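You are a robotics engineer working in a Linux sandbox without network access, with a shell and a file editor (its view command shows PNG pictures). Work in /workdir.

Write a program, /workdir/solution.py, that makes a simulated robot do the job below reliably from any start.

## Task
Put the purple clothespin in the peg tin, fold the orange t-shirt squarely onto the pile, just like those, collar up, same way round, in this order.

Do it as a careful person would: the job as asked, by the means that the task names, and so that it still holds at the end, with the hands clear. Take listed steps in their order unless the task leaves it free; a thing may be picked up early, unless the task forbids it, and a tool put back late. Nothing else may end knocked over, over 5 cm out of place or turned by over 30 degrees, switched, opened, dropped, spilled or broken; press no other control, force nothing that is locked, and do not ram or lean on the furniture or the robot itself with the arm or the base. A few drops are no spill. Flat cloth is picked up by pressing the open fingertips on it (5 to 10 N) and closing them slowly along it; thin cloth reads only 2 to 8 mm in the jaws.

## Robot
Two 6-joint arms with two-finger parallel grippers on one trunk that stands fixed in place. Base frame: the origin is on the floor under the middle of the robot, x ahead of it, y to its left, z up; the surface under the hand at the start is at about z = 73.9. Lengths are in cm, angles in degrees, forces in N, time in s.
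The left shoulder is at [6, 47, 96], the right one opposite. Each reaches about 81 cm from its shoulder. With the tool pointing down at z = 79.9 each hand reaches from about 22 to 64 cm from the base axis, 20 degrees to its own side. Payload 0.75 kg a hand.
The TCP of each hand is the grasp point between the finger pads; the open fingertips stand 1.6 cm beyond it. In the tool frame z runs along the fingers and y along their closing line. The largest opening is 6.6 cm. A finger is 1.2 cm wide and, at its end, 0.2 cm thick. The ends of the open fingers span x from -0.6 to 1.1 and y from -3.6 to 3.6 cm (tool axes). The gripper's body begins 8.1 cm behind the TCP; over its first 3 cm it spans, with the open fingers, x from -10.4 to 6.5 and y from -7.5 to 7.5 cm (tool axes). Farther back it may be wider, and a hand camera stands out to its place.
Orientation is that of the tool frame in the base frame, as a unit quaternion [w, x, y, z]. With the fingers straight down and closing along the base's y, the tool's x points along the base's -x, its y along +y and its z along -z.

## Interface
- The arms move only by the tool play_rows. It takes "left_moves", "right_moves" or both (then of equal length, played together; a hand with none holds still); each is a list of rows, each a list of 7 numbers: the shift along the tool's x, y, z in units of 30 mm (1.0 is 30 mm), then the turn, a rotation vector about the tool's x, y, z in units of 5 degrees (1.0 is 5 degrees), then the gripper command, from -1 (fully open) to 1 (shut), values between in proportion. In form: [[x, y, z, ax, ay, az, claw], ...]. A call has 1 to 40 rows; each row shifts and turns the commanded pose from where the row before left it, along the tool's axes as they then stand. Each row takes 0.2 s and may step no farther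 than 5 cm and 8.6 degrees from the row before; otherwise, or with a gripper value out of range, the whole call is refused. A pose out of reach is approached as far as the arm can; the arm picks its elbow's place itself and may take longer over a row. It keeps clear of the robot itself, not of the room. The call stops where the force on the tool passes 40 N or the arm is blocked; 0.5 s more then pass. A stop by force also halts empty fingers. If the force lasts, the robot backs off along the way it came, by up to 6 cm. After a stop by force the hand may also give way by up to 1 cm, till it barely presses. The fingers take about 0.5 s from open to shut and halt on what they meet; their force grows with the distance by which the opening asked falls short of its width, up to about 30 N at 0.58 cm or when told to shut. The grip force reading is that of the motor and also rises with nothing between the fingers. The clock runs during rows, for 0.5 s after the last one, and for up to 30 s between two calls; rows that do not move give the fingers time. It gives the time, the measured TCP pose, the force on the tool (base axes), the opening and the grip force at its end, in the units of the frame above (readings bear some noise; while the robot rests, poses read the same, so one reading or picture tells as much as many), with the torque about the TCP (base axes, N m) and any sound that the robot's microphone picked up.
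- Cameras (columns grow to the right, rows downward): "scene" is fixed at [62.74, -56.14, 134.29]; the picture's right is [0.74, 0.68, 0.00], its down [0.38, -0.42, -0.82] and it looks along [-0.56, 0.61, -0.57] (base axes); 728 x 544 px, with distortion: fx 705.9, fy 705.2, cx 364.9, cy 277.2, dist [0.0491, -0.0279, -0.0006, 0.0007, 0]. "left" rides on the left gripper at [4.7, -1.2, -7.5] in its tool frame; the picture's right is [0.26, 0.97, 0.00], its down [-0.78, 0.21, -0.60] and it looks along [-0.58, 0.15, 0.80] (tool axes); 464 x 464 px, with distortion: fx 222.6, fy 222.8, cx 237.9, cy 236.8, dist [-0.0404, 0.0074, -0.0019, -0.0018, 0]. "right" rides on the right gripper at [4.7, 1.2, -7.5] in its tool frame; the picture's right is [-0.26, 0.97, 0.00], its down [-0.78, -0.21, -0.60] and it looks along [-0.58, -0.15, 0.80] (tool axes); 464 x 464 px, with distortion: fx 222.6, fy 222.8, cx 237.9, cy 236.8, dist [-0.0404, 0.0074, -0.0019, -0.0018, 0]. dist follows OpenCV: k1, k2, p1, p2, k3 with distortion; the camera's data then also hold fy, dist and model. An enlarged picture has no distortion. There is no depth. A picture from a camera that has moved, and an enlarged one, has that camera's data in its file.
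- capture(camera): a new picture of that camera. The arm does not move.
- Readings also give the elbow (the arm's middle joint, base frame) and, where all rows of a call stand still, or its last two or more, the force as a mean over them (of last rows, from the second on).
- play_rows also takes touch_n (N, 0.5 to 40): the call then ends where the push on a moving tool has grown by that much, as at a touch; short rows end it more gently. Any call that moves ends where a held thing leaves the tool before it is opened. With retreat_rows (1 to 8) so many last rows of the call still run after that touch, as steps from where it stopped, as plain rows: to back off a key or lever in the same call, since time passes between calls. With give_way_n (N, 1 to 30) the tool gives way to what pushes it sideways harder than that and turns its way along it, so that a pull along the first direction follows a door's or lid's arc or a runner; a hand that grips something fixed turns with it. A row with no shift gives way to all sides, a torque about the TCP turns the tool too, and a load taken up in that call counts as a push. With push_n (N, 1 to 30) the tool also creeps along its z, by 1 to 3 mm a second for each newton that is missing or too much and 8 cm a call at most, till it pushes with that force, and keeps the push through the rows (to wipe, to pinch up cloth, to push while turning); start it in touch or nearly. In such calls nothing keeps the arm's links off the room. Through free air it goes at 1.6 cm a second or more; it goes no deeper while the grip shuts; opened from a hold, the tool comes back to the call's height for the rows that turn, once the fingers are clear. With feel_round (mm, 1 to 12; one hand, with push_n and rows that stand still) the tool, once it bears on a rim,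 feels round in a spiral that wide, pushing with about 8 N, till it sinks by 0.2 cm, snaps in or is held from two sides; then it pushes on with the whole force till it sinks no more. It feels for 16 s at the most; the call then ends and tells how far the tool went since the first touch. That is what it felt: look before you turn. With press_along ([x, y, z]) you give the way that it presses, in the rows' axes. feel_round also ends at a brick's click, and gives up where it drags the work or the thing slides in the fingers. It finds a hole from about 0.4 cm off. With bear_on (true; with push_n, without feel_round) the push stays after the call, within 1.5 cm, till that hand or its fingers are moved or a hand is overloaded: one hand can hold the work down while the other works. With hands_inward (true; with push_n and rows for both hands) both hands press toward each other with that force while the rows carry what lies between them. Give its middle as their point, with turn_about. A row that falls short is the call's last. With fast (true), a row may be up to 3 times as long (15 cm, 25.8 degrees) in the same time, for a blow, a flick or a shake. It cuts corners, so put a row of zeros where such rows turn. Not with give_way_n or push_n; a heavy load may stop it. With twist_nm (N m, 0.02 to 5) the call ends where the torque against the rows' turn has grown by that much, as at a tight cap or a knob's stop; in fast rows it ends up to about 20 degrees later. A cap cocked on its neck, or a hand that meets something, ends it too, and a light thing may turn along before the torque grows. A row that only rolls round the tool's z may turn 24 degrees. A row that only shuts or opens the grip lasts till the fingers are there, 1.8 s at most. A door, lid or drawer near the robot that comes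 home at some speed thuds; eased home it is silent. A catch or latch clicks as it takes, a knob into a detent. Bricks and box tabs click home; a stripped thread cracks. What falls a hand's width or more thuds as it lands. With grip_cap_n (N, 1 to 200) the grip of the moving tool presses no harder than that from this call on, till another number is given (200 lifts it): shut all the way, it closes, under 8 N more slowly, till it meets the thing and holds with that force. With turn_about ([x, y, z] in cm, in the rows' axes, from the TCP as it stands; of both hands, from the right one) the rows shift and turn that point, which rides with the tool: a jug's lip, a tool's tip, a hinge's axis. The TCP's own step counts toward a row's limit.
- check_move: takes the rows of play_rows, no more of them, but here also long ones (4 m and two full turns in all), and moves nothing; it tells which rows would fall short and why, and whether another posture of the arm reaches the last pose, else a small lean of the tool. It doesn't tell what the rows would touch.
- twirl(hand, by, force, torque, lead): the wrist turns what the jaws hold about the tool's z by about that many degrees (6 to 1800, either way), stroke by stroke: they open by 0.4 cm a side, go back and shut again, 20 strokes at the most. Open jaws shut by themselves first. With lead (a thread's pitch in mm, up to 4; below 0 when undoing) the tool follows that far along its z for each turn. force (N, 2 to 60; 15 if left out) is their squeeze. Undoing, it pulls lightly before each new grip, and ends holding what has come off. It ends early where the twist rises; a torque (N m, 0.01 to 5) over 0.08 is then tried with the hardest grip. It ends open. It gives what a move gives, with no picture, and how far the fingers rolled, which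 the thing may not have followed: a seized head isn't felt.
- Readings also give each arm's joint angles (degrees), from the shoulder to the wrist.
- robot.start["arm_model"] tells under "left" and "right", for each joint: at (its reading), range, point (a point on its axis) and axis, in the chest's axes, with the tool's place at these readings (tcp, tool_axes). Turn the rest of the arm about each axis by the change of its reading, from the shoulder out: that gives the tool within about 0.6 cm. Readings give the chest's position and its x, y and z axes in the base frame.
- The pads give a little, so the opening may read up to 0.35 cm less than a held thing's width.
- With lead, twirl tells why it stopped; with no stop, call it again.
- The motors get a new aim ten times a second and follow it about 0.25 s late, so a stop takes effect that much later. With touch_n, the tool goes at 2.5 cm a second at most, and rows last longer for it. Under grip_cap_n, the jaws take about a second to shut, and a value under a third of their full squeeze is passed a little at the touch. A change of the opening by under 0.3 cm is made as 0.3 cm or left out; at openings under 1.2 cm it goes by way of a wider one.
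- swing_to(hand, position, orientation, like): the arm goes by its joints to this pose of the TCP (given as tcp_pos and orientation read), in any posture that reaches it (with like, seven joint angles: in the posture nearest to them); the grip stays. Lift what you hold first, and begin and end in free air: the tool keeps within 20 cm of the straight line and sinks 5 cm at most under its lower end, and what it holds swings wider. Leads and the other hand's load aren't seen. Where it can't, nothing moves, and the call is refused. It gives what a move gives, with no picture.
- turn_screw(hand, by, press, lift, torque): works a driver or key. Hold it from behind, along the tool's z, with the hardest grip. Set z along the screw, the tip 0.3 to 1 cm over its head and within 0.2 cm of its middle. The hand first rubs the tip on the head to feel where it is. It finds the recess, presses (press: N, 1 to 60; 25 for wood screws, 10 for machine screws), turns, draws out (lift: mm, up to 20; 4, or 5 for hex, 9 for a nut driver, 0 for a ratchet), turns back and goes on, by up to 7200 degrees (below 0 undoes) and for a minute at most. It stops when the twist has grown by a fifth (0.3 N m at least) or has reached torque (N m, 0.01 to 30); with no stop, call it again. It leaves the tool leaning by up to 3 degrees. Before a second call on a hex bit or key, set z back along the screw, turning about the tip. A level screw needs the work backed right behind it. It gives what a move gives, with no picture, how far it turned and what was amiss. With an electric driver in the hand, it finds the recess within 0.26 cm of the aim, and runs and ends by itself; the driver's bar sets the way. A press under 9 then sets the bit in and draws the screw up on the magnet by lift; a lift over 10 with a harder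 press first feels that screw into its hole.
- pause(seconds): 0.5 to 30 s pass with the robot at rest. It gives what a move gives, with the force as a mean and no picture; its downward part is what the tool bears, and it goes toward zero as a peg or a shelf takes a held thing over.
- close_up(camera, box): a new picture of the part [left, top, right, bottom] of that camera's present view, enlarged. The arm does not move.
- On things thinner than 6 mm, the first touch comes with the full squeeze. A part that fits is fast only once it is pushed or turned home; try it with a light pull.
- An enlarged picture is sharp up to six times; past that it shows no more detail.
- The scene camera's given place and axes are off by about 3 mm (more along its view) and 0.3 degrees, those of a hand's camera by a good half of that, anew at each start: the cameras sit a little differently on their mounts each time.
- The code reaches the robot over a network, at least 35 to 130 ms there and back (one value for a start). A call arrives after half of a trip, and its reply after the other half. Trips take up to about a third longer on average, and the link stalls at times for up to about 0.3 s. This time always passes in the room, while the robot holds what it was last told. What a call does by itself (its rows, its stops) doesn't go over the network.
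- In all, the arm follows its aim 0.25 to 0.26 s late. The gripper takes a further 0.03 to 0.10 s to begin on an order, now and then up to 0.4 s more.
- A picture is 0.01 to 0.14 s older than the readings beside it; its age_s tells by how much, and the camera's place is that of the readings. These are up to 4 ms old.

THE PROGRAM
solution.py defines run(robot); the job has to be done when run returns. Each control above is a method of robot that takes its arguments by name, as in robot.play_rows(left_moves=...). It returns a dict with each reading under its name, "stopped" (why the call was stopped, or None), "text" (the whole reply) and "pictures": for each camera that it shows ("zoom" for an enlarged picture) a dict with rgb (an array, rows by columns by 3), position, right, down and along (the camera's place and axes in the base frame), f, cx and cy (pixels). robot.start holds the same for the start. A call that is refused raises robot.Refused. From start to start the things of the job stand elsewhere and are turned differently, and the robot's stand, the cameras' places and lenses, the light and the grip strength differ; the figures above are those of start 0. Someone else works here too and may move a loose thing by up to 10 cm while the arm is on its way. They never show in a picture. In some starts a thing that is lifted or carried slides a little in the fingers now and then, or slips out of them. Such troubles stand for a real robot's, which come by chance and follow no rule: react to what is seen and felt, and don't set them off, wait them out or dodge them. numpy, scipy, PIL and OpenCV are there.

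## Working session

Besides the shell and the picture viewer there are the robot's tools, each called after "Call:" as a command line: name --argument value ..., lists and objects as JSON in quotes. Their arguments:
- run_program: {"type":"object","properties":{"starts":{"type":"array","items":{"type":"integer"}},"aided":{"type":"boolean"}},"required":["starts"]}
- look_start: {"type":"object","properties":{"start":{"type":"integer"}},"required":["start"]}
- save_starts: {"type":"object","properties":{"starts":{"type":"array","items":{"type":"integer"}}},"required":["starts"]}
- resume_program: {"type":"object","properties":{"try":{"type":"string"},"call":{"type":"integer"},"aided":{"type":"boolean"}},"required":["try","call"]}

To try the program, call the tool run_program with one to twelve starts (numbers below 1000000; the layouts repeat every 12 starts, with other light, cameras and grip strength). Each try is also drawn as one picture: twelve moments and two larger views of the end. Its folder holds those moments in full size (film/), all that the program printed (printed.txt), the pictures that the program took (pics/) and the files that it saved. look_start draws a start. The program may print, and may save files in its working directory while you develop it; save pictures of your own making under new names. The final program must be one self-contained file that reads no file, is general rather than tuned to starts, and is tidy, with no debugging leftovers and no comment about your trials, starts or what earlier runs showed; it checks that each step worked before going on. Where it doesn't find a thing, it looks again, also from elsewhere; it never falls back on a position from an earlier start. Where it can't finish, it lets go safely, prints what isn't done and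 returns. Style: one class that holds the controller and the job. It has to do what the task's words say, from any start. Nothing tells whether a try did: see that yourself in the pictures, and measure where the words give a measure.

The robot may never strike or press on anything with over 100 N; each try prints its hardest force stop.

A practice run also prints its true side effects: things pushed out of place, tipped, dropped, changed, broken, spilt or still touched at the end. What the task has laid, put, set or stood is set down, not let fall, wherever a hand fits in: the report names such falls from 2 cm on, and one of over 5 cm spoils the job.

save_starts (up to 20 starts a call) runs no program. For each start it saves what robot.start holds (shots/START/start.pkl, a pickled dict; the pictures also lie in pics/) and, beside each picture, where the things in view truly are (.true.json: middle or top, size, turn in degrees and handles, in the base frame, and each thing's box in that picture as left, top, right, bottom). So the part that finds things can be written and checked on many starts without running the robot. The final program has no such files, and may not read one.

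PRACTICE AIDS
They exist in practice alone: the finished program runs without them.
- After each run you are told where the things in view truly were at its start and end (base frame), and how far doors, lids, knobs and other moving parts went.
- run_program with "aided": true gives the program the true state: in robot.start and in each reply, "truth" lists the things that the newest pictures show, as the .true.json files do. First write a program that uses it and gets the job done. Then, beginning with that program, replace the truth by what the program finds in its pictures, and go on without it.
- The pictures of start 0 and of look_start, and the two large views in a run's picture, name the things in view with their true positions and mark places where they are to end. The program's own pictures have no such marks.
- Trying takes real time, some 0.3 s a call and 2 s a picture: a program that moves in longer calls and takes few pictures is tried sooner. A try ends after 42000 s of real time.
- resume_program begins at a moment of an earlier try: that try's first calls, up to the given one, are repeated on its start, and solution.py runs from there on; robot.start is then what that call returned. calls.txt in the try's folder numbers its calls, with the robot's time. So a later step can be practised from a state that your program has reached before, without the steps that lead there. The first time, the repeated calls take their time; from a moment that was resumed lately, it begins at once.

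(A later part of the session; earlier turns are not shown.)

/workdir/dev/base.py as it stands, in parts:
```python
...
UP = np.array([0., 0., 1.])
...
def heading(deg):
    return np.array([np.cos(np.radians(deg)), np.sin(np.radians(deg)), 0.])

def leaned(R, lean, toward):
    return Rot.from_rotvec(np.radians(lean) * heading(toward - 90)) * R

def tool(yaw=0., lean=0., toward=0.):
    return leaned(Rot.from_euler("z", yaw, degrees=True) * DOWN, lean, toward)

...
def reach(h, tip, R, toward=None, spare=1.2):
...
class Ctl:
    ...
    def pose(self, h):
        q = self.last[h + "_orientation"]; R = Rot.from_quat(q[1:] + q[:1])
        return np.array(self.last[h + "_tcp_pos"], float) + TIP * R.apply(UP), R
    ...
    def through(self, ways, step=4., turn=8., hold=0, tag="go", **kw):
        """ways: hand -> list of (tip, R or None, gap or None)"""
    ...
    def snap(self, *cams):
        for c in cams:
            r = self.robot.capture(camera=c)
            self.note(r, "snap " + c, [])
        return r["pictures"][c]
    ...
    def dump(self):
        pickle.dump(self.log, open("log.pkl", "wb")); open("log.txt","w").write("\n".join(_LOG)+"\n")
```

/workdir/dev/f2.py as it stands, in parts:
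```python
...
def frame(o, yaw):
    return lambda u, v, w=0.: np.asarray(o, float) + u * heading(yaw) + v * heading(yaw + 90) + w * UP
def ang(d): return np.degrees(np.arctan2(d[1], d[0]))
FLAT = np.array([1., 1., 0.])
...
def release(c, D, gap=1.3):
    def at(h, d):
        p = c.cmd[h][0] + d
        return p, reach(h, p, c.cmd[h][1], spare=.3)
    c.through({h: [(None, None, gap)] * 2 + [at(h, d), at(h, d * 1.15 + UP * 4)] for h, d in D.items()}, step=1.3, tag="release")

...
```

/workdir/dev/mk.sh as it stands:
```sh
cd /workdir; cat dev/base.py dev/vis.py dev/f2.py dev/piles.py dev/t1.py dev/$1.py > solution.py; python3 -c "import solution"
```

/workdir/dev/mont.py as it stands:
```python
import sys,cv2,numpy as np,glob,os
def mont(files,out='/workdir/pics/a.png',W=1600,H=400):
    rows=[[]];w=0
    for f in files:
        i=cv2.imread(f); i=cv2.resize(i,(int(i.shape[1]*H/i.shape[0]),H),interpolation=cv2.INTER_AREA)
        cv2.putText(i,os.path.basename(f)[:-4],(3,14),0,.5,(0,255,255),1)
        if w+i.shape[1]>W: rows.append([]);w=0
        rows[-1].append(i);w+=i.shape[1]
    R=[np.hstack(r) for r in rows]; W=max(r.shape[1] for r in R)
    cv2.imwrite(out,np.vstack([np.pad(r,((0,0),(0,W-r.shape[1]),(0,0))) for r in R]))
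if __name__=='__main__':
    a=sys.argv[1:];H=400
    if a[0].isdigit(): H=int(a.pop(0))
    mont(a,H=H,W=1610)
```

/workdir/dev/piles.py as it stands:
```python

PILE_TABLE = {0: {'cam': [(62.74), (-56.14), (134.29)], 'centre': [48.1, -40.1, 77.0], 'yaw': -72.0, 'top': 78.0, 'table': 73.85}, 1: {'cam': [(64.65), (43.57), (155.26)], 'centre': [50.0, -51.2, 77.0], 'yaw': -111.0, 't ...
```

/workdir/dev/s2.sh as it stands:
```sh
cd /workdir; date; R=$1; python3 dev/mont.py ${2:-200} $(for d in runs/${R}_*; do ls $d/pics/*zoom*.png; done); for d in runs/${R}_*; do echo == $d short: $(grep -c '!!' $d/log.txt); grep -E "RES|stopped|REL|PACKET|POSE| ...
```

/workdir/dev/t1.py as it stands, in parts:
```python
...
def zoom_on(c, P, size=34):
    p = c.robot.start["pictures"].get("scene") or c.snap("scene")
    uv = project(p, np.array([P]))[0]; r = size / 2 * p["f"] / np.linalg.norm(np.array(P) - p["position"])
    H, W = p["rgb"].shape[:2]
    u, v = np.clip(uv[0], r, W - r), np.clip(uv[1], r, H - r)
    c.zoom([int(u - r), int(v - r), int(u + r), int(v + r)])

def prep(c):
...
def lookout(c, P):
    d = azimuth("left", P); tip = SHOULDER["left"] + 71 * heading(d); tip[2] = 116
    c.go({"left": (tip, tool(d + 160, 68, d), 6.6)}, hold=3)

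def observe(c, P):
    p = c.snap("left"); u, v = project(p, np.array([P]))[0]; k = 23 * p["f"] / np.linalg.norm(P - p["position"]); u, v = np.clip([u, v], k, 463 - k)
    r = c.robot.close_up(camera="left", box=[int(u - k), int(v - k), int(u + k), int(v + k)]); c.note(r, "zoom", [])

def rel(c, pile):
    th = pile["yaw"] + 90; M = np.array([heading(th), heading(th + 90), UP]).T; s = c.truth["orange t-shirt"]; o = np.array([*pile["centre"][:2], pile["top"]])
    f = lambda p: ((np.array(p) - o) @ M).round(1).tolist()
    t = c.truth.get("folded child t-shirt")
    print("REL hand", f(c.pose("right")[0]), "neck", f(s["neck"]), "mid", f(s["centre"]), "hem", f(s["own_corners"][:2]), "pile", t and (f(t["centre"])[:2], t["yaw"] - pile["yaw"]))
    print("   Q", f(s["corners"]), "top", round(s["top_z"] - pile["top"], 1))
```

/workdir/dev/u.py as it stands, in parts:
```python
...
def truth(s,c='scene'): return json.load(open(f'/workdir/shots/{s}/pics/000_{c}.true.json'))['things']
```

View /workdir/pics/a.png

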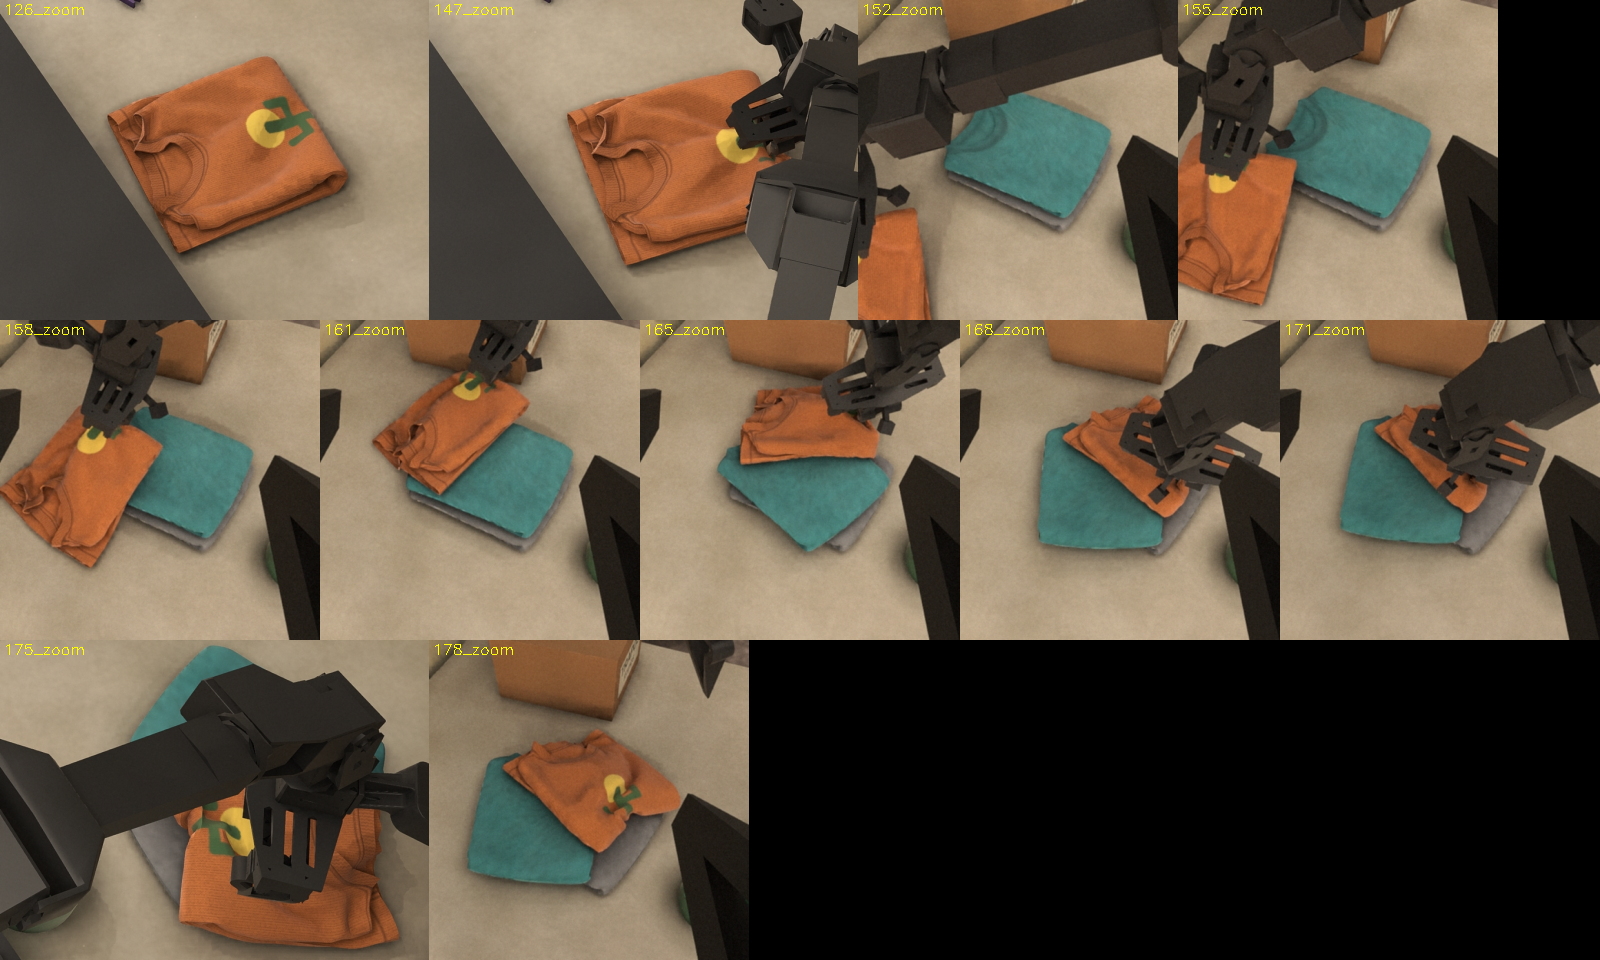

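```bash
cd /workdir; grep -E "^[0-9]+ (lift|zoom)" runs/017_start7/log.txt | head -3; sed -n '1p;20,24p;124,130p' runs/017_start7/calls.txt; cat > dev/x8.py <<'E'

def carry(c):
    h = "right"; lean = 20.
    pile, _, _ = prep(c); z = pile["table"]
    th = pile["yaw"] + 90; G = frame([*pile["centre"][:2], pile["top"]], th)
    p = c.pose(h)[0]; N = np.array(c.truth["orange t-shirt"]["neck"]); yaw = ang(N - p) % 360; F = frame([p[0], p[1], z], yaw)
    ori = lambda y, tilt=0: leaned(leaned(tool(y - 90), lean, y - 90), tilt, y)
    def go(L): c.through({h: [(q, reach(h, q, ori(y, t))) for q, y, t in L]}, step=2, turn=6, tag="carry", hold=1)
    def look(): zoom_on(c, c.pose(h)[0] - UP * 9, 36); observe(c, c.pose(h)[0] - UP * 8); rel(c, pile)
    c.go({"left": ([40, 28, 88], tool(-90, 35, -90), 6.6)})
    go([(F(2, 0, 8), yaw, 0), (F(4, 0, 13), yaw, 0)]); look()
    go([(F(6, 0, 18), yaw, 0)]); look()
    go([(F(6, 0, 29), yaw, 0)]); look()
    go([(G(11, 0, 25), th, 0)]); lookout(c, G(0, 3)); look()
    go([(G(12, 0, 22), th, 0), (G(7, 0, 18), th, 5)]); look()
    go([(G(0, 0, 12), th, 10)]); look()
    go([(G(-6, 0, 6.5), th, 10), (G(-9, 0, 2), th, 10)]); look()
    release(c, {h: -2. * heading(th)}, 2.)
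    c.go({h: (G(-14, -8, 20), tool(th - 45), 6.6)})
    zoom_on(c, G(0, 0, 0)); c.snap(h); observe(c, G(0, 0)); rel(c, pile)

def run(robot):
    c = Ctl(robot)
    try: carry(c)
    finally: c.dump()
E
sh dev/mk.sh x8; python3 dev/fake.py 7
```

```text
17 lift t=146.7 w=119 
19 zoom t=None w=122 
23 zoom t=None w=210 
1 1.8 s play_rows
20 25.0 s capture
21 29.6 s play_rows
22 30.6 s play_rows
23 31.5 s play_rows
24 31.5 s capture
124 146.8 s capture
125 146.8 s close_up
126 151.2 s play_rows
127 155.4 s play_rows
128 155.4 s capture
129 155.5 s close_up
130 157.5 s play_rows
```

Call:
resume_program --try "017_start7" --call 124 --aided true

```text
start 7: the program ran to its end; ended at 179 s after 37 calls; force stops 0; side effects: none; picture: runs/018_start7/film.png
truly, at the start (base frame, cm): purple clothespin middle [34.4, 32.3, 73.5], turned 114.0 degrees; peg tin top [26.0, -37.4, 73.5], turned 167.0 degrees; orange t-shirt middle [43.0, 0.4, 73.3], its own corners (two of the hem, then the upper outer ends) [[19.7, -16.0, 73.2], [20.1, 17.3, 73.3], [54.8, 25.5, 73.3], [54.2, -25.0, 73.3]], the middle of its top edge [63.3, 0.2, 73.2], 100% lying open; peg tin middle [26.0, -37.4, 75.1], turned -103.0 degrees; folded child t-shirt middle [48.7, -42.5, 76.2], turned -93.0 degrees; folded child t-shirt middle [48.5, -42.4, 74.0], turned -95.0 degrees; clothespin jaw middle [35.1, 32.8, 73.5], turned to -0.0 degrees (shut 0.0, open 14.0)
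truly, at the end (base frame, cm): purple clothespin middle [34.4, 32.3, 73.5], turned 114.0 degrees; orange t-shirt middle [48.9, -42.5, 79.5], its own corners (two of the hem, then the upper outer ends) [[55.4, -40.2, 77.3], [56.3, -45.4, 79.6], [49.4, -43.9, 80.0], [49.2, -45.0, 78.0]], the middle of its top edge [55.3, -49.8, 78.9], 20% lying open; folded child t-shirt middle [48.7, -42.5, 76.2], turned -93.0 degrees; peg tin middle [26.0, -37.4, 75.1], turned -103.0 degrees; folded child t-shirt middle [48.5, -42.4, 74.0], turned -95.0 degrees; rag carton middle [63.3, -71.3, 79.0], turned -85.0 degrees
truly, parts that move: clothespin jaw turns from 0 (shut) to 14 (open) degrees: -0 at the start, -0 to -0 on the way, -0 at the end
```

```bash
cd /workdir; sh dev/s2.sh 018 266 | tr ';' '\n'; grep '  Q' runs/018*/log.txt | tail -1
```

```text
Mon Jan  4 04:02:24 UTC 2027
== runs/018_start7 short: 0
REL hand [-9.4, 40.8, 7.8] neck [-20.9, 44.8, -3.5] mid [-12.8, 42.8, 1.0] hem [[-22.9, 40.6, -3.2], [-19.5, 49.3, -2.7]] pile ([0.0, 0.0], 0.0)
REL hand [-11.5, 41.3, 12.3] neck [-18.4, 44.6, -3.5] mid [-12.8, 43.0, 4.2] hem [[-20.9, 41.0, -3.2], [-16.4, 48.9, -3.0]] pile ([0.0, 0.0], 0.0)
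REL hand [-11.3, 41.6, 24.4] neck [-14.5, 47.5, 7.9] mid [-11.0, 42.9, 15.3] hem [[-14.3, 40.8, 2.6], [-10.1, 43.0, 2.4]] pile ([0.0, 0.0], 0.0)
REL hand [10.6, -0.3, 24.8] neck [14.8, -5.9, 9.1] mid [10.9, -0.9, 15.9] hem [[6.7, 2.6, 1.1], [10.1, -1.2, 2.2]] pile ([0.0, 0.0], 0.0)
REL hand [6.8, -0.6, 17.2] neck [11.4, -6.2, 1.6] mid [7.8, -0.7, 8.7] hem [[6.6, 2.5, 0.2], [10.3, -1.6, 0.3]] pile ([0.0, 0.0], 0.0)
REL hand [-0.2, -0.5, 11.5] neck [10.9, -6.7, 0.0] mid [4.3, -0.5, 4.8] hem [[6.6, 2.5, 0.2], [10.2, -1.7, 0.3]] pile ([0.0, 0.0], 0.0)
REL hand [-8.7, 0.3, 2.5] neck [6.5, -6.9, 2.4] mid [-0.2, -0.0, 2.4] hem [[6.5, 2.6, 0.2], [7.2, -2.7, 2.9]] pile ([0.0, 0.0], 0.0)
REL hand [-14.8, -7.7, 19.0] neck [7.0, -6.9, 1.7] mid [0.2, 0.0, 2.3] hem [[6.6, 2.6, 0.1], [7.7, -2.5, 2.4]] pile ([0.0, 0.0], 0.0)

   Q [[8.1, -7.0, 1.5], [11.6, 3.6, 2.2], [-6.6, 8.5, 1.6], [-9.7, -1.6, 3.2]] top 5.8
```

View /workdir/pics/a.png

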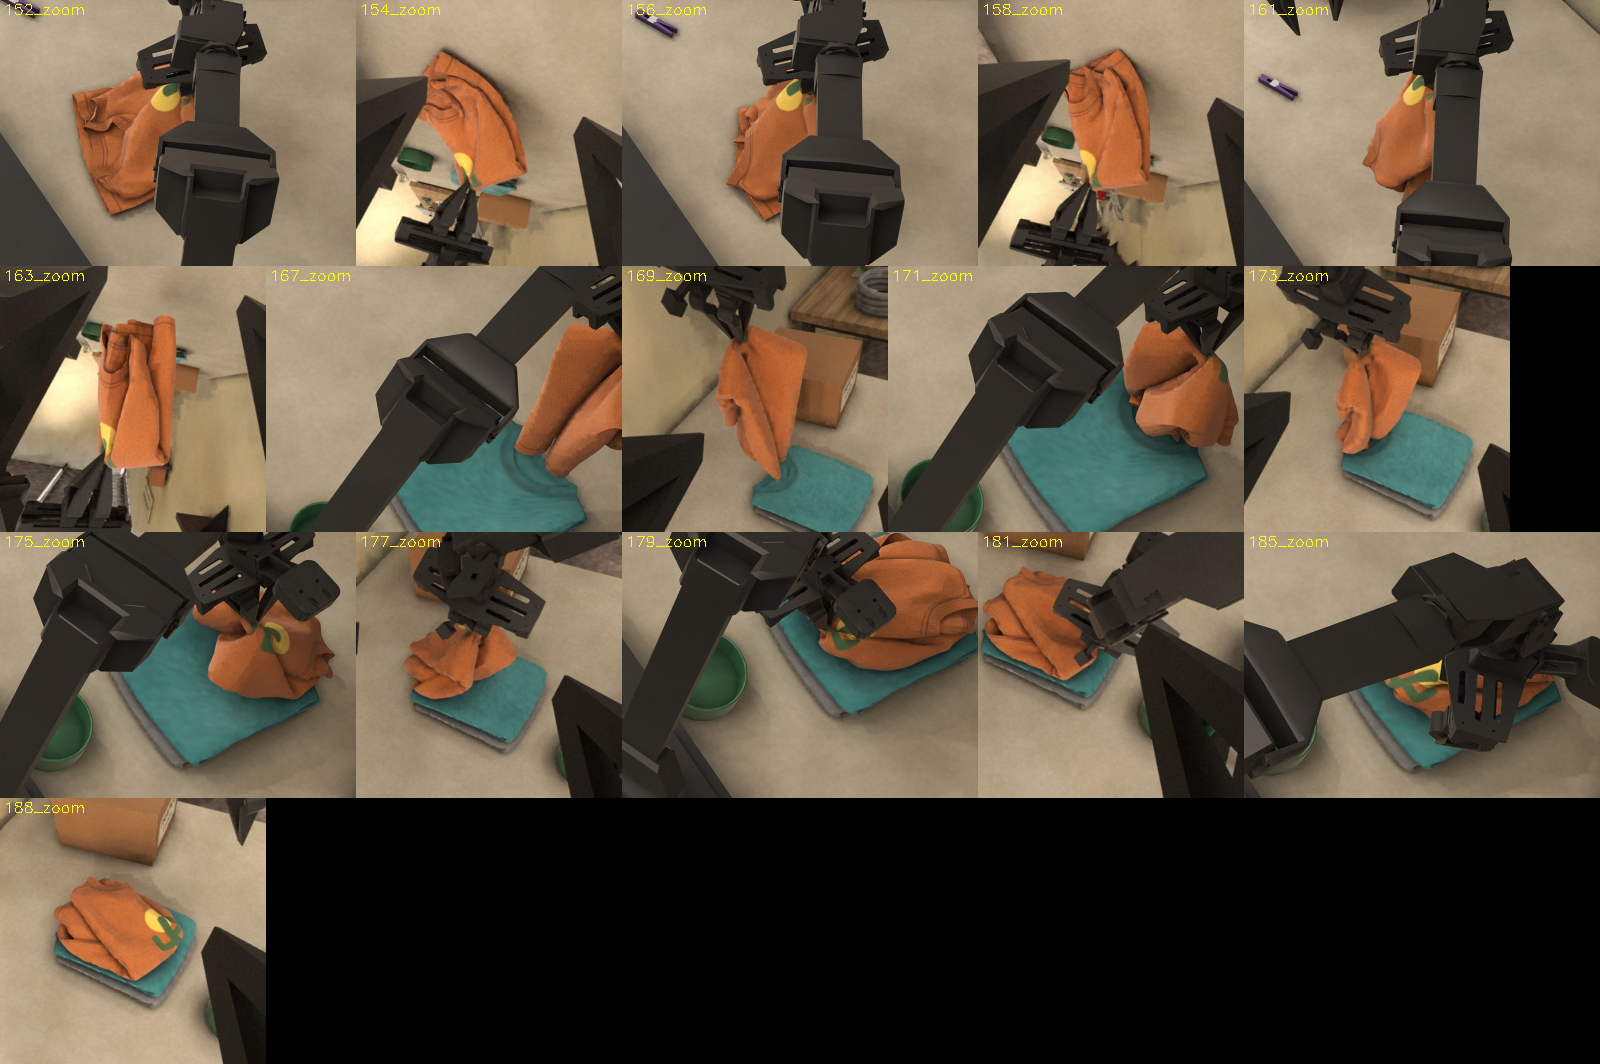

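```bash
cd /workdir; cat > dev/x9.py <<'E'

def trail(P, H, ell):
    A = []
    for q in H:
        d = (q - P) * FLAT; d /= np.linalg.norm(d); P = q - ell * d; A.append(ang(d))
    return np.degrees(np.unwrap(np.radians(A)))
def arc(u, v, r, a0, a1, w0, w1): return [(u + r * np.cos(np.radians(a)), v + r * np.sin(np.radians(a)), w) for a, w in zip(np.linspace(a0, a1, 4), np.linspace(w0, w1, 4))]

def carry(c, ell, plan):
    h = "right"; lean = 20.
    pile, _, _ = prep(c); z = pile["table"]
    th = pile["yaw"] + 90; G = frame([*pile["centre"][:2], pile["top"]], th)
    p = c.pose(h)[0]; N = np.array(c.truth["orange t-shirt"]["neck"]); yaw = ang(N - p) % 360
    ori = lambda y, tilt=0: leaned(leaned(tool(y - 90), lean, y - 90), tilt, y)
    P = p + ell * heading(yaw); H = []; cuts = [0]
    for leg in plan:
        for q in leg:
            q = G(*q); n = int(np.linalg.norm(q - p) / 2) + 1; H += [p + (q - p) * t for t in np.arange(1, n + 1) / n]; p = q
        cuts.append(len(H))
    way = [(p, reach(h, p, ori(a + 180))) for p, a in zip(H, trail(P, H, ell))]
    for i, j in zip(cuts, cuts[1:]):
        c.through({h: way[i:j]}, step=3, tag="tow")
        if i == 0: lookout(c, G(0, 3))
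        observe(c, G(1, 4)); rel(c, pile)
    c.snap(h)
    release(c, {h: -2. * heading(th)}, 2.)
    c.go({h: (G(-16, -14, 20), tool(th), 6.6)})
    c.snap(h); observe(c, G(0, 0)); rel(c, pile)

def run(robot):
    c = Ctl(robot)
    try: carry(c, 9, [[(3, 40, -1), (7, 31, 1), (6, 22, 6), (4.5, 11, 7.5)], [(4, 2, 8.5)], [(3.5, -8.5, 10)], arc(4, 0, 8.5, -100, -135, 10, 10), arc(4, 0, 8.5, -145, -185, 10, 10), [(-7.5, 0, 5), (-8.5, 0, 2)]])
    finally: c.dump()
E
sh dev/mk.sh x9; python3 dev/fake.py 7
```

```text
(no output)
```

Call:
resume_program --try "017_start7" --call 124 --aided true

```text
start 7: the program ran to its end; ended at 172 s after 26 calls; force stops 0; side effects: none; picture: runs/019_start7/film.png
truly, at the start (base frame, cm): purple clothespin middle [34.4, 32.3, 73.5], turned 114.0 degrees; peg tin top [26.0, -37.4, 73.5], turned 167.0 degrees; orange t-shirt middle [43.0, 0.4, 73.3], its own corners (two of the hem, then the upper outer ends) [[19.7, -16.0, 73.2], [20.1, 17.3, 73.3], [54.8, 25.5, 73.3], [54.2, -25.0, 73.3]], the middle of its top edge [63.3, 0.2, 73.2], 100% lying open; peg tin middle [26.0, -37.4, 75.1], turned -103.0 degrees; folded child t-shirt middle [48.7, -42.5, 76.2], turned -93.0 degrees; folded child t-shirt middle [48.5, -42.4, 74.0], turned -95.0 degrees; clothespin jaw middle [35.1, 32.8, 73.5], turned to -0.0 degrees (shut 0.0, open 14.0)
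truly, at the end (base frame, cm): purple clothespin middle [34.4, 32.3, 73.5], turned 114.0 degrees; peg tin top [26.0, -37.4, 73.5], turned 167.0 degrees; orange t-shirt middle [46.3, -42.6, 79.6], its own corners (two of the hem, then the upper outer ends) [[52.0, -34.6, 78.2], [58.3, -42.3, 78.9], [47.1, -42.5, 80.9], [48.8, -45.1, 81.0]], the middle of its top edge [55.7, -38.5, 79.4], 20% lying open; peg tin middle [26.0, -37.4, 75.1], turned -103.0 degrees; folded child t-shirt middle [48.7, -42.5, 76.2], turned -93.0 degrees; folded child t-shirt middle [48.5, -42.4, 74.0], turned -95.0 degrees; rag carton middle [63.3, -71.3, 79.0], turned -85.0 degrees
truly, parts that move: clothespin jaw turns from 0 (shut) to 14 (open) degrees: -0 at the start, -0 to -0 on the way, -0 at the end
```

```bash
cd /workdir; sh dev/s2.sh 019 400 | tr ';' '\n'; grep '  Q' runs/019*/log.txt | tail -1
```

```text
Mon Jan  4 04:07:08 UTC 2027
== runs/019_start7 short: 0
REL hand [4.4, 11.0, 6.9] neck [5.8, 24.3, -3.4] mid [5.4, 15.5, 0.6] hem [[1.1, 25.4, -3.2], [10.4, 23.9, -2.7]] pile ([0.0, 0.0], 0.0)
REL hand [3.8, 2.3, 7.8] neck [6.9, 16.1, -2.5] mid [5.3, 7.8, 1.8] hem [[2.5, 18.0, -3.1], [10.6, 15.9, -2.9]] pile ([0.0, 0.0], 0.0)
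REL hand [3.3, -8.1, 9.1] neck [6.9, 6.9, 1.3] mid [5.0, -2.2, 3.5] hem [[2.0, 8.9, 1.0], [12.2, 7.1, -0.2]] pile ([0.0, 0.0], 0.0)
REL hand [-2.2, -6.1, 9.4] neck [7.1, 5.2, 1.3] mid [2.1, -2.6, 3.9] hem [[2.6, 8.2, 1.1], [11.9, 3.4, 1.1]] pile ([0.0, 0.0], 0.0)
REL hand [-4.8, 0.5, 9.7] neck [7.4, 4.7, 1.3] mid [0.1, -0.1, 4.2] hem [[3.0, 8.2, 1.0], [11.4, 0.8, 1.3]] pile ([0.0, 0.0], 0.0)
REL hand [-8.2, 0.2, 2.6] neck [7.3, 4.6, 1.9] mid [-1.4, -0.3, 2.3] hem [[3.0, 8.2, 1.0], [10.8, 0.8, 1.7]] pile ([0.0, 0.0], 0.0)
REL hand [-16.8, -13.8, 18.9] neck [6.8, 4.4, 2.2] mid [-2.4, -0.2, 2.4] hem [[2.9, 8.1, 1.0], [9.6, 0.7, 1.7]] pile ([0.0, 0.0], 0.0)

   Q [[-8.1, -8.5, 1.3], [11.4, -3.1, 1.0], [3.8, 8.3, 2.4], [-11.7, 2.5, 1.8]] top 6.1
```

View /workdir/pics/a.png

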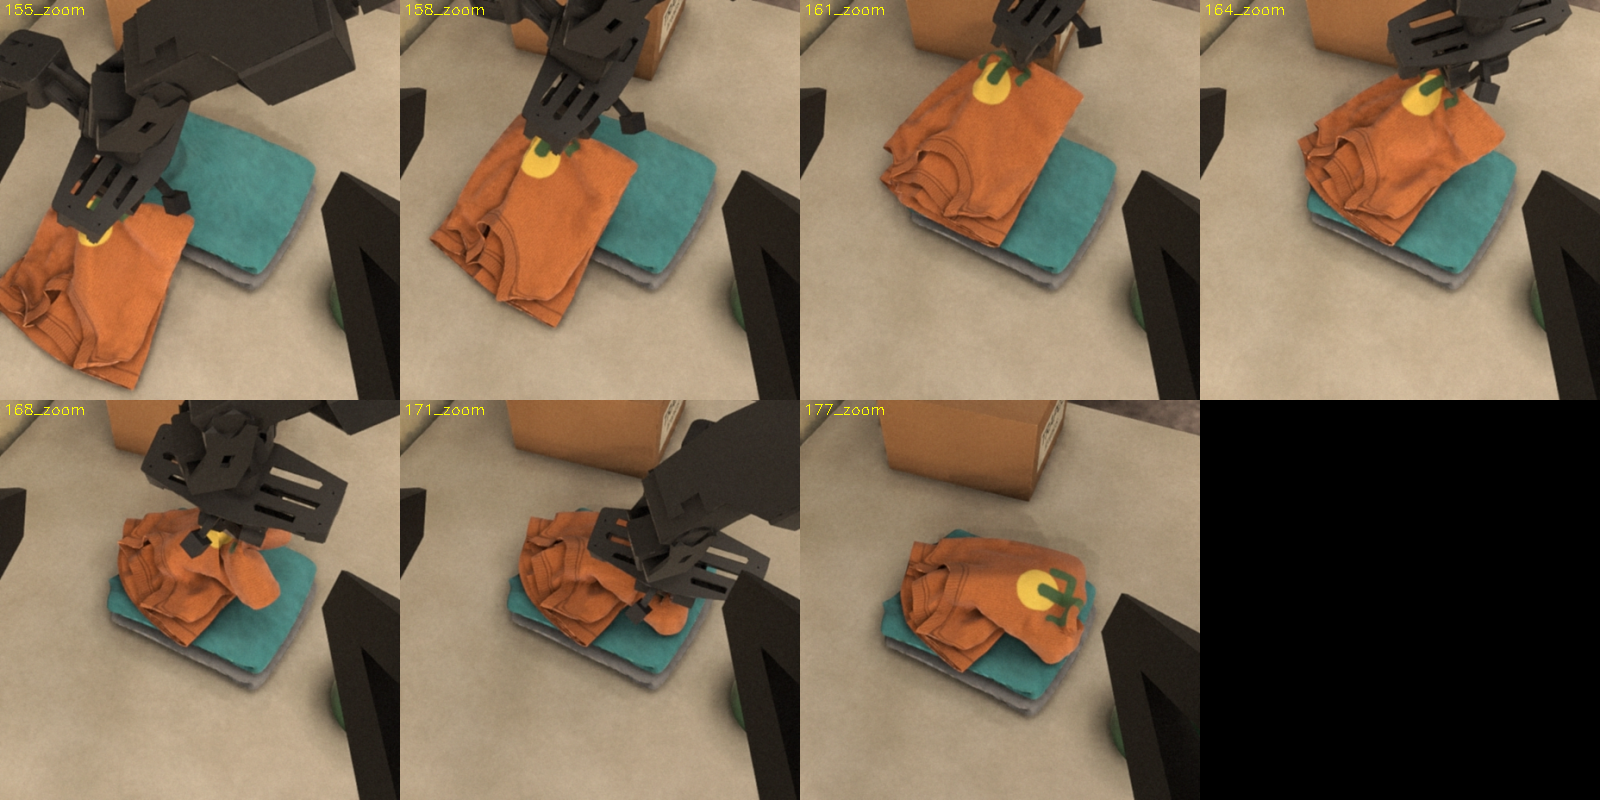

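```bash
cd /workdir; ls; ls dev; cat dev/base.py; cat dev/vis.py; cat dev/mk.sh; cat dev/s2.sh
```

```text
dev
pics
runs
shots
solution.py
start0
base.py
cal.py
e1.py
e2.py
e3.py
f1.py
f2.py
fake.py
mk.sh
mont.py
piles.py
pnp.py
pv.py
s2.sh
show.sh
t1.py
top.py
u.py
vis.py
x1.py
x2.py
x3.py
x4.py
x5.py
x6.py
x7.py
x8.py
x9.py
import time, pickle
import numpy as np
import cv2
np.set_printoptions(suppress=True)
import builtins
_LOG=[]
def print(*a): _LOG.append(' '.join(str(x) for x in a))
from scipy.spatial.transform import Rotation as Rot

HANDS = ("left", "right")
SHOULDER = {"left": np.array([6., 47., 96.]), "right": np.array([6., -47., 96.])}
DOWN = Rot.from_matrix(np.diag([-1., 1., -1.]))
UP = np.array([0., 0., 1.])
TIP = 1.6

def heading(deg):
    return np.array([np.cos(np.radians(deg)), np.sin(np.radians(deg)), 0.])

def leaned(R, lean, toward):
    return Rot.from_rotvec(np.radians(lean) * heading(toward - 90)) * R

def tool(yaw=0., lean=0., toward=0.):
    return leaned(Rot.from_euler("z", yaw, degrees=True) * DOWN, lean, toward)

def margin(h, tip, R):
    w = np.asarray(tip) - (20 + TIP) * R.apply(UP) - SHOULDER[h]
    r, z = np.hypot(w[0], w[1]), w[2]
    low = np.radians(10.)
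    if np.arctan2(z, r) > low:
        return 60.4 - np.hypot(r, z)
    return 29.9 - np.hypot(max(r - 30.6 * np.cos(low), 0), z - 30.6 * np.sin(low))

def azimuth(h, p):
    d = np.asarray(p) - SHOULDER[h]
    return np.degrees(np.arctan2(d[1], d[0]))

def reach(h, tip, R, toward=None, spare=1.2):
    toward = azimuth(h, tip) if toward is None else toward
    best = (-99, R)
    for lean in np.arange(0, 60, .5):
        S = leaned(R, lean, toward); m = margin(h, tip, S)
        if m >= spare: return S
        if m > best[0]: best = (m, S)
    print("  !! reach", h, np.round(tip, 1), best[0])
    return best[1]

class Ctl:
    def __init__(self, robot):
        self.robot = robot
        self.last = robot.start
        self.truth = {}
        self.log = []
        self.n = 0
        self.t0 = time.time()
        if "left_tcp_pos" not in self.last:
            self.last = robot.pause(seconds=.5); self.n += 1
        self.cmd = {h: self.pose(h) for h in HANDS}
        self.gap = {h: (self.last[h+"_finger_gap"] if self.last[h+"_grasp_force"] < 5 else 0.) for h in HANDS}
        self.keep(robot.start); self.keep(self.last)
    def keep(self, r):
        for x in r.get("truth", []):
            if "centre" in x and not (x["name"].startswith("folded") and x["foot_top_z"][1]-x["foot_top_z"][0] > 2.25): self.truth[x["name"]] = x
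    def pose(self, h):
        q = self.last[h + "_orientation"]; R = Rot.from_quat(q[1:] + q[:1])
        return np.array(self.last[h + "_tcp_pos"], float) + TIP * R.apply(UP), R
    def note(self, r, tag, hands=HANDS):
        self.n += 1
        self.keep(r)
        if "left_tcp_pos" in r: self.last = r
        self.log.append((tag, r, {h: (self.cmd[h][0].copy(), self.cmd[h][1].as_matrix()) for h in HANDS}))
        s = f"{self.n} {tag} t={r.get('time_s')} w={time.time()-self.t0:.0f} {r.get('stopped') or ''}"
        for h in hands:
            p, R = self.pose(h)
            s += f"\n    {h[0]} p={p.round(2)} d={(p-self.cmd[h][0]).round(2)} dr={np.degrees((R*self.cmd[h][1].inv()).as_rotvec()).round(1)} lean={np.degrees(np.arccos(min(1,-R.apply(UP)[2]))):.0f} F={self.last[h+'_force']} gap={self.last[h+'_finger_gap']} g={self.last[h+'_grasp_force']}"
        extra = [x for x in r["text"].split("chest axes")[-1].split("\n")[1:] if not x.startswith("stop")]
        print(s, *extra, *["\n  !! " + x[:5] + x[51:] for x in r["text"].split("\n") if "out of reach" in x])
        return r
    def rows(self, h, path):
        p, R = self.cmd[h]; p = p - TIP * R.apply(UP); out = []
        for q, S, g in path:
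            q = q - TIP * S.apply(UP)
            out.append([*(R.inv().apply(q - p) / 3), *(np.degrees((R.inv() * S).as_rotvec()) / 5), np.clip(1 - g / 3.3, -1, 1)])
            p, R = q, S
        return [[float(v) for v in r] for r in out]
    def play(self, paths, tag="play", **kw):
        n = len(next(iter(paths.values())))
        for i in range(0, n, 40):
            args = {h + "_moves": self.rows(h, P[i:i+40]) for h, P in paths.items()}
            r = self.robot.play_rows(**args, **kw)
            for h, P in paths.items():
                e = P[i:i+40][-1]; self.cmd[h] = (np.array(e[0]), e[1]); self.gap[h] = e[2]
            self.note(r, tag, list(paths))
            for h in paths:
                p, R = self.cmd[h]; d = self.pose(h)[0] - p
                if "push_n" in kw:
                    a = R.apply(kw.get("press_along", UP)); self.cmd[h] = (p + a * (d @ a), R)
                elif r["stopped"] or "hand out of reach" in r["text"] and np.linalg.norm(d) > 2: self.cmd[h] = self.pose(h)
            if r["stopped"]: break
        return r
    def through(self, ways, step=4., turn=8., hold=0, tag="go", **kw):
        """ways: hand -> list of (tip, R or None, gap or None)"""
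        cur = {h: (*self.cmd[h], self.gap[h]) for h in ways}
        P = {h: [] for h in ways}
        for k in range(len(next(iter(ways.values())))):
            nxt = {}
            for h in ways:
                w = list(ways[h][k]) + [None] * 2
                nxt[h] = tuple(cur[h][i] if w[i] is None else w[i] for i in range(3))
            n = int(np.ceil(max([1e-3] + [np.linalg.norm(np.array(nxt[h][0]) - cur[h][0]) / step for h in ways] + [np.degrees((nxt[h][1] * cur[h][1].inv()).magnitude()) / turn for h in ways])))
            for h in ways:
                p0, R0, _ = cur[h]; p0 = np.array(p0, float); w = (nxt[h][1] * R0.inv()).as_rotvec()
                P[h] += [(p0 + (np.array(nxt[h][0]) - p0) * t, Rot.from_rotvec(w * t) * R0, nxt[h][2]) for t in np.arange(1, n + 1) / n]
            cur = nxt
        return self.play({h: v + v[-1:] * hold for h, v in P.items()}, tag, **kw)
    def go(self, T, **kw):
        return self.through({h: [t] for h, t in T.items()}, **kw)
    def snap(self, *cams):
        for c in cams:
            r = self.robot.capture(camera=c)
            self.note(r, "snap " + c, [])
        return r["pictures"][c]
    def zoom(self, box):
        r = self.robot.close_up(camera="scene", box=box)
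        self.note(r, "zoom", [])
    def pinch(self, hands, push=6):
        g0 = max(self.gap[h] for h in hands)
        gaps = [g0] * 2 + list(np.arange(g0 - .9, 1., -.9)) + [0, 0]
        return self.play({h: [(*self.cmd[h], g) for g in gaps] for h in hands}, "pinch", push_n=push)
    def shirt(self):
        s = self.truth["orange t-shirt"]; C = np.array(s["own_corners"])
        print("   shirt", s["own_corners"], s["neck"], s["top_z"], "Q", s["corners"])
        return C, np.array(s["neck"])
    def dump(self):
        pickle.dump(self.log, open("log.pkl", "wb")); open("log.txt","w").write("\n".join(_LOG)+"\n")

def project(p, X):
    X = np.asarray(X, float)
    c = (X - p["position"]) @ np.array([p["right"], p["down"], p["along"]]).T
    z = np.maximum(c[..., 2], 1e-3); x, y = c[..., 0] / z, c[..., 1] / z
    k1, k2, p1, p2, k3 = p.get("dist", np.zeros(5)); r = np.minimum(x * x + y * y, 3)
    s = 1 + k1 * r + k2 * r * r + k3 * r ** 3
    u = x * s + 2 * p1 * x * y + p2 * (r + 2 * x * x); v = y * s + p1 * (r + 2 * y * y) + 2 * p2 * x * y
    o = np.stack([p["f"] * u + p["cx"], p.get("fy", p["f"]) * v + p["cy"]], -1)
    o[r >= 3] = -1e4
    return o

def sample(p, X):
    uv = project(p, X).astype(np.float32)
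    return cv2.remap(p["rgb"], uv[..., 0], uv[..., 1], cv2.INTER_LINEAR)

def edge_near(p, at, out, span=(-2, 2)):
    """offset along out of the cloth's edge"""
    t = np.cross(UP, out)
    a, b = np.meshgrid(np.arange(span[0], span[1], .1), np.arange(-4, 4, .05), indexing="ij")
    im = sample(p, at + a[..., None] * t + b[..., None] * out).astype(float)
    sat = (im[..., 0] - im[..., 2]) / (im[..., 0] + 10)
    cloth = (sat > .42) & (im[..., 0] > 70); table = (sat < .36) & (im.max(-1) > 90)
    found = []
    for i in range(len(a)):
        k = np.nonzero(cloth[i, :-8] & table[i, 4:-4] & table[i, 8:])[0]
        if len(k): found.append(b[i, k[-1]] + .05)
    return np.median(found) if len(found) > 4 else None
cd /workdir; cat dev/base.py dev/vis.py dev/f2.py dev/piles.py dev/t1.py dev/$1.py > solution.py; python3 -c "import solution"
cd /workdir; date; R=$1; python3 dev/mont.py ${2:-200} $(for d in runs/${R}_*; do ls $d/pics/*zoom*.png; done); for d in runs/${R}_*; do echo == $d short: $(grep -c '!!' $d/log.txt); grep -E "RES|stopped|REL|PACKET|POSE|SPAN|moved" $d/log.txt | cut -c1-150 | tr -d "'" | sed 's/left/l/g;s/right/r/g' | tr '\n' ';'; echo; done
```

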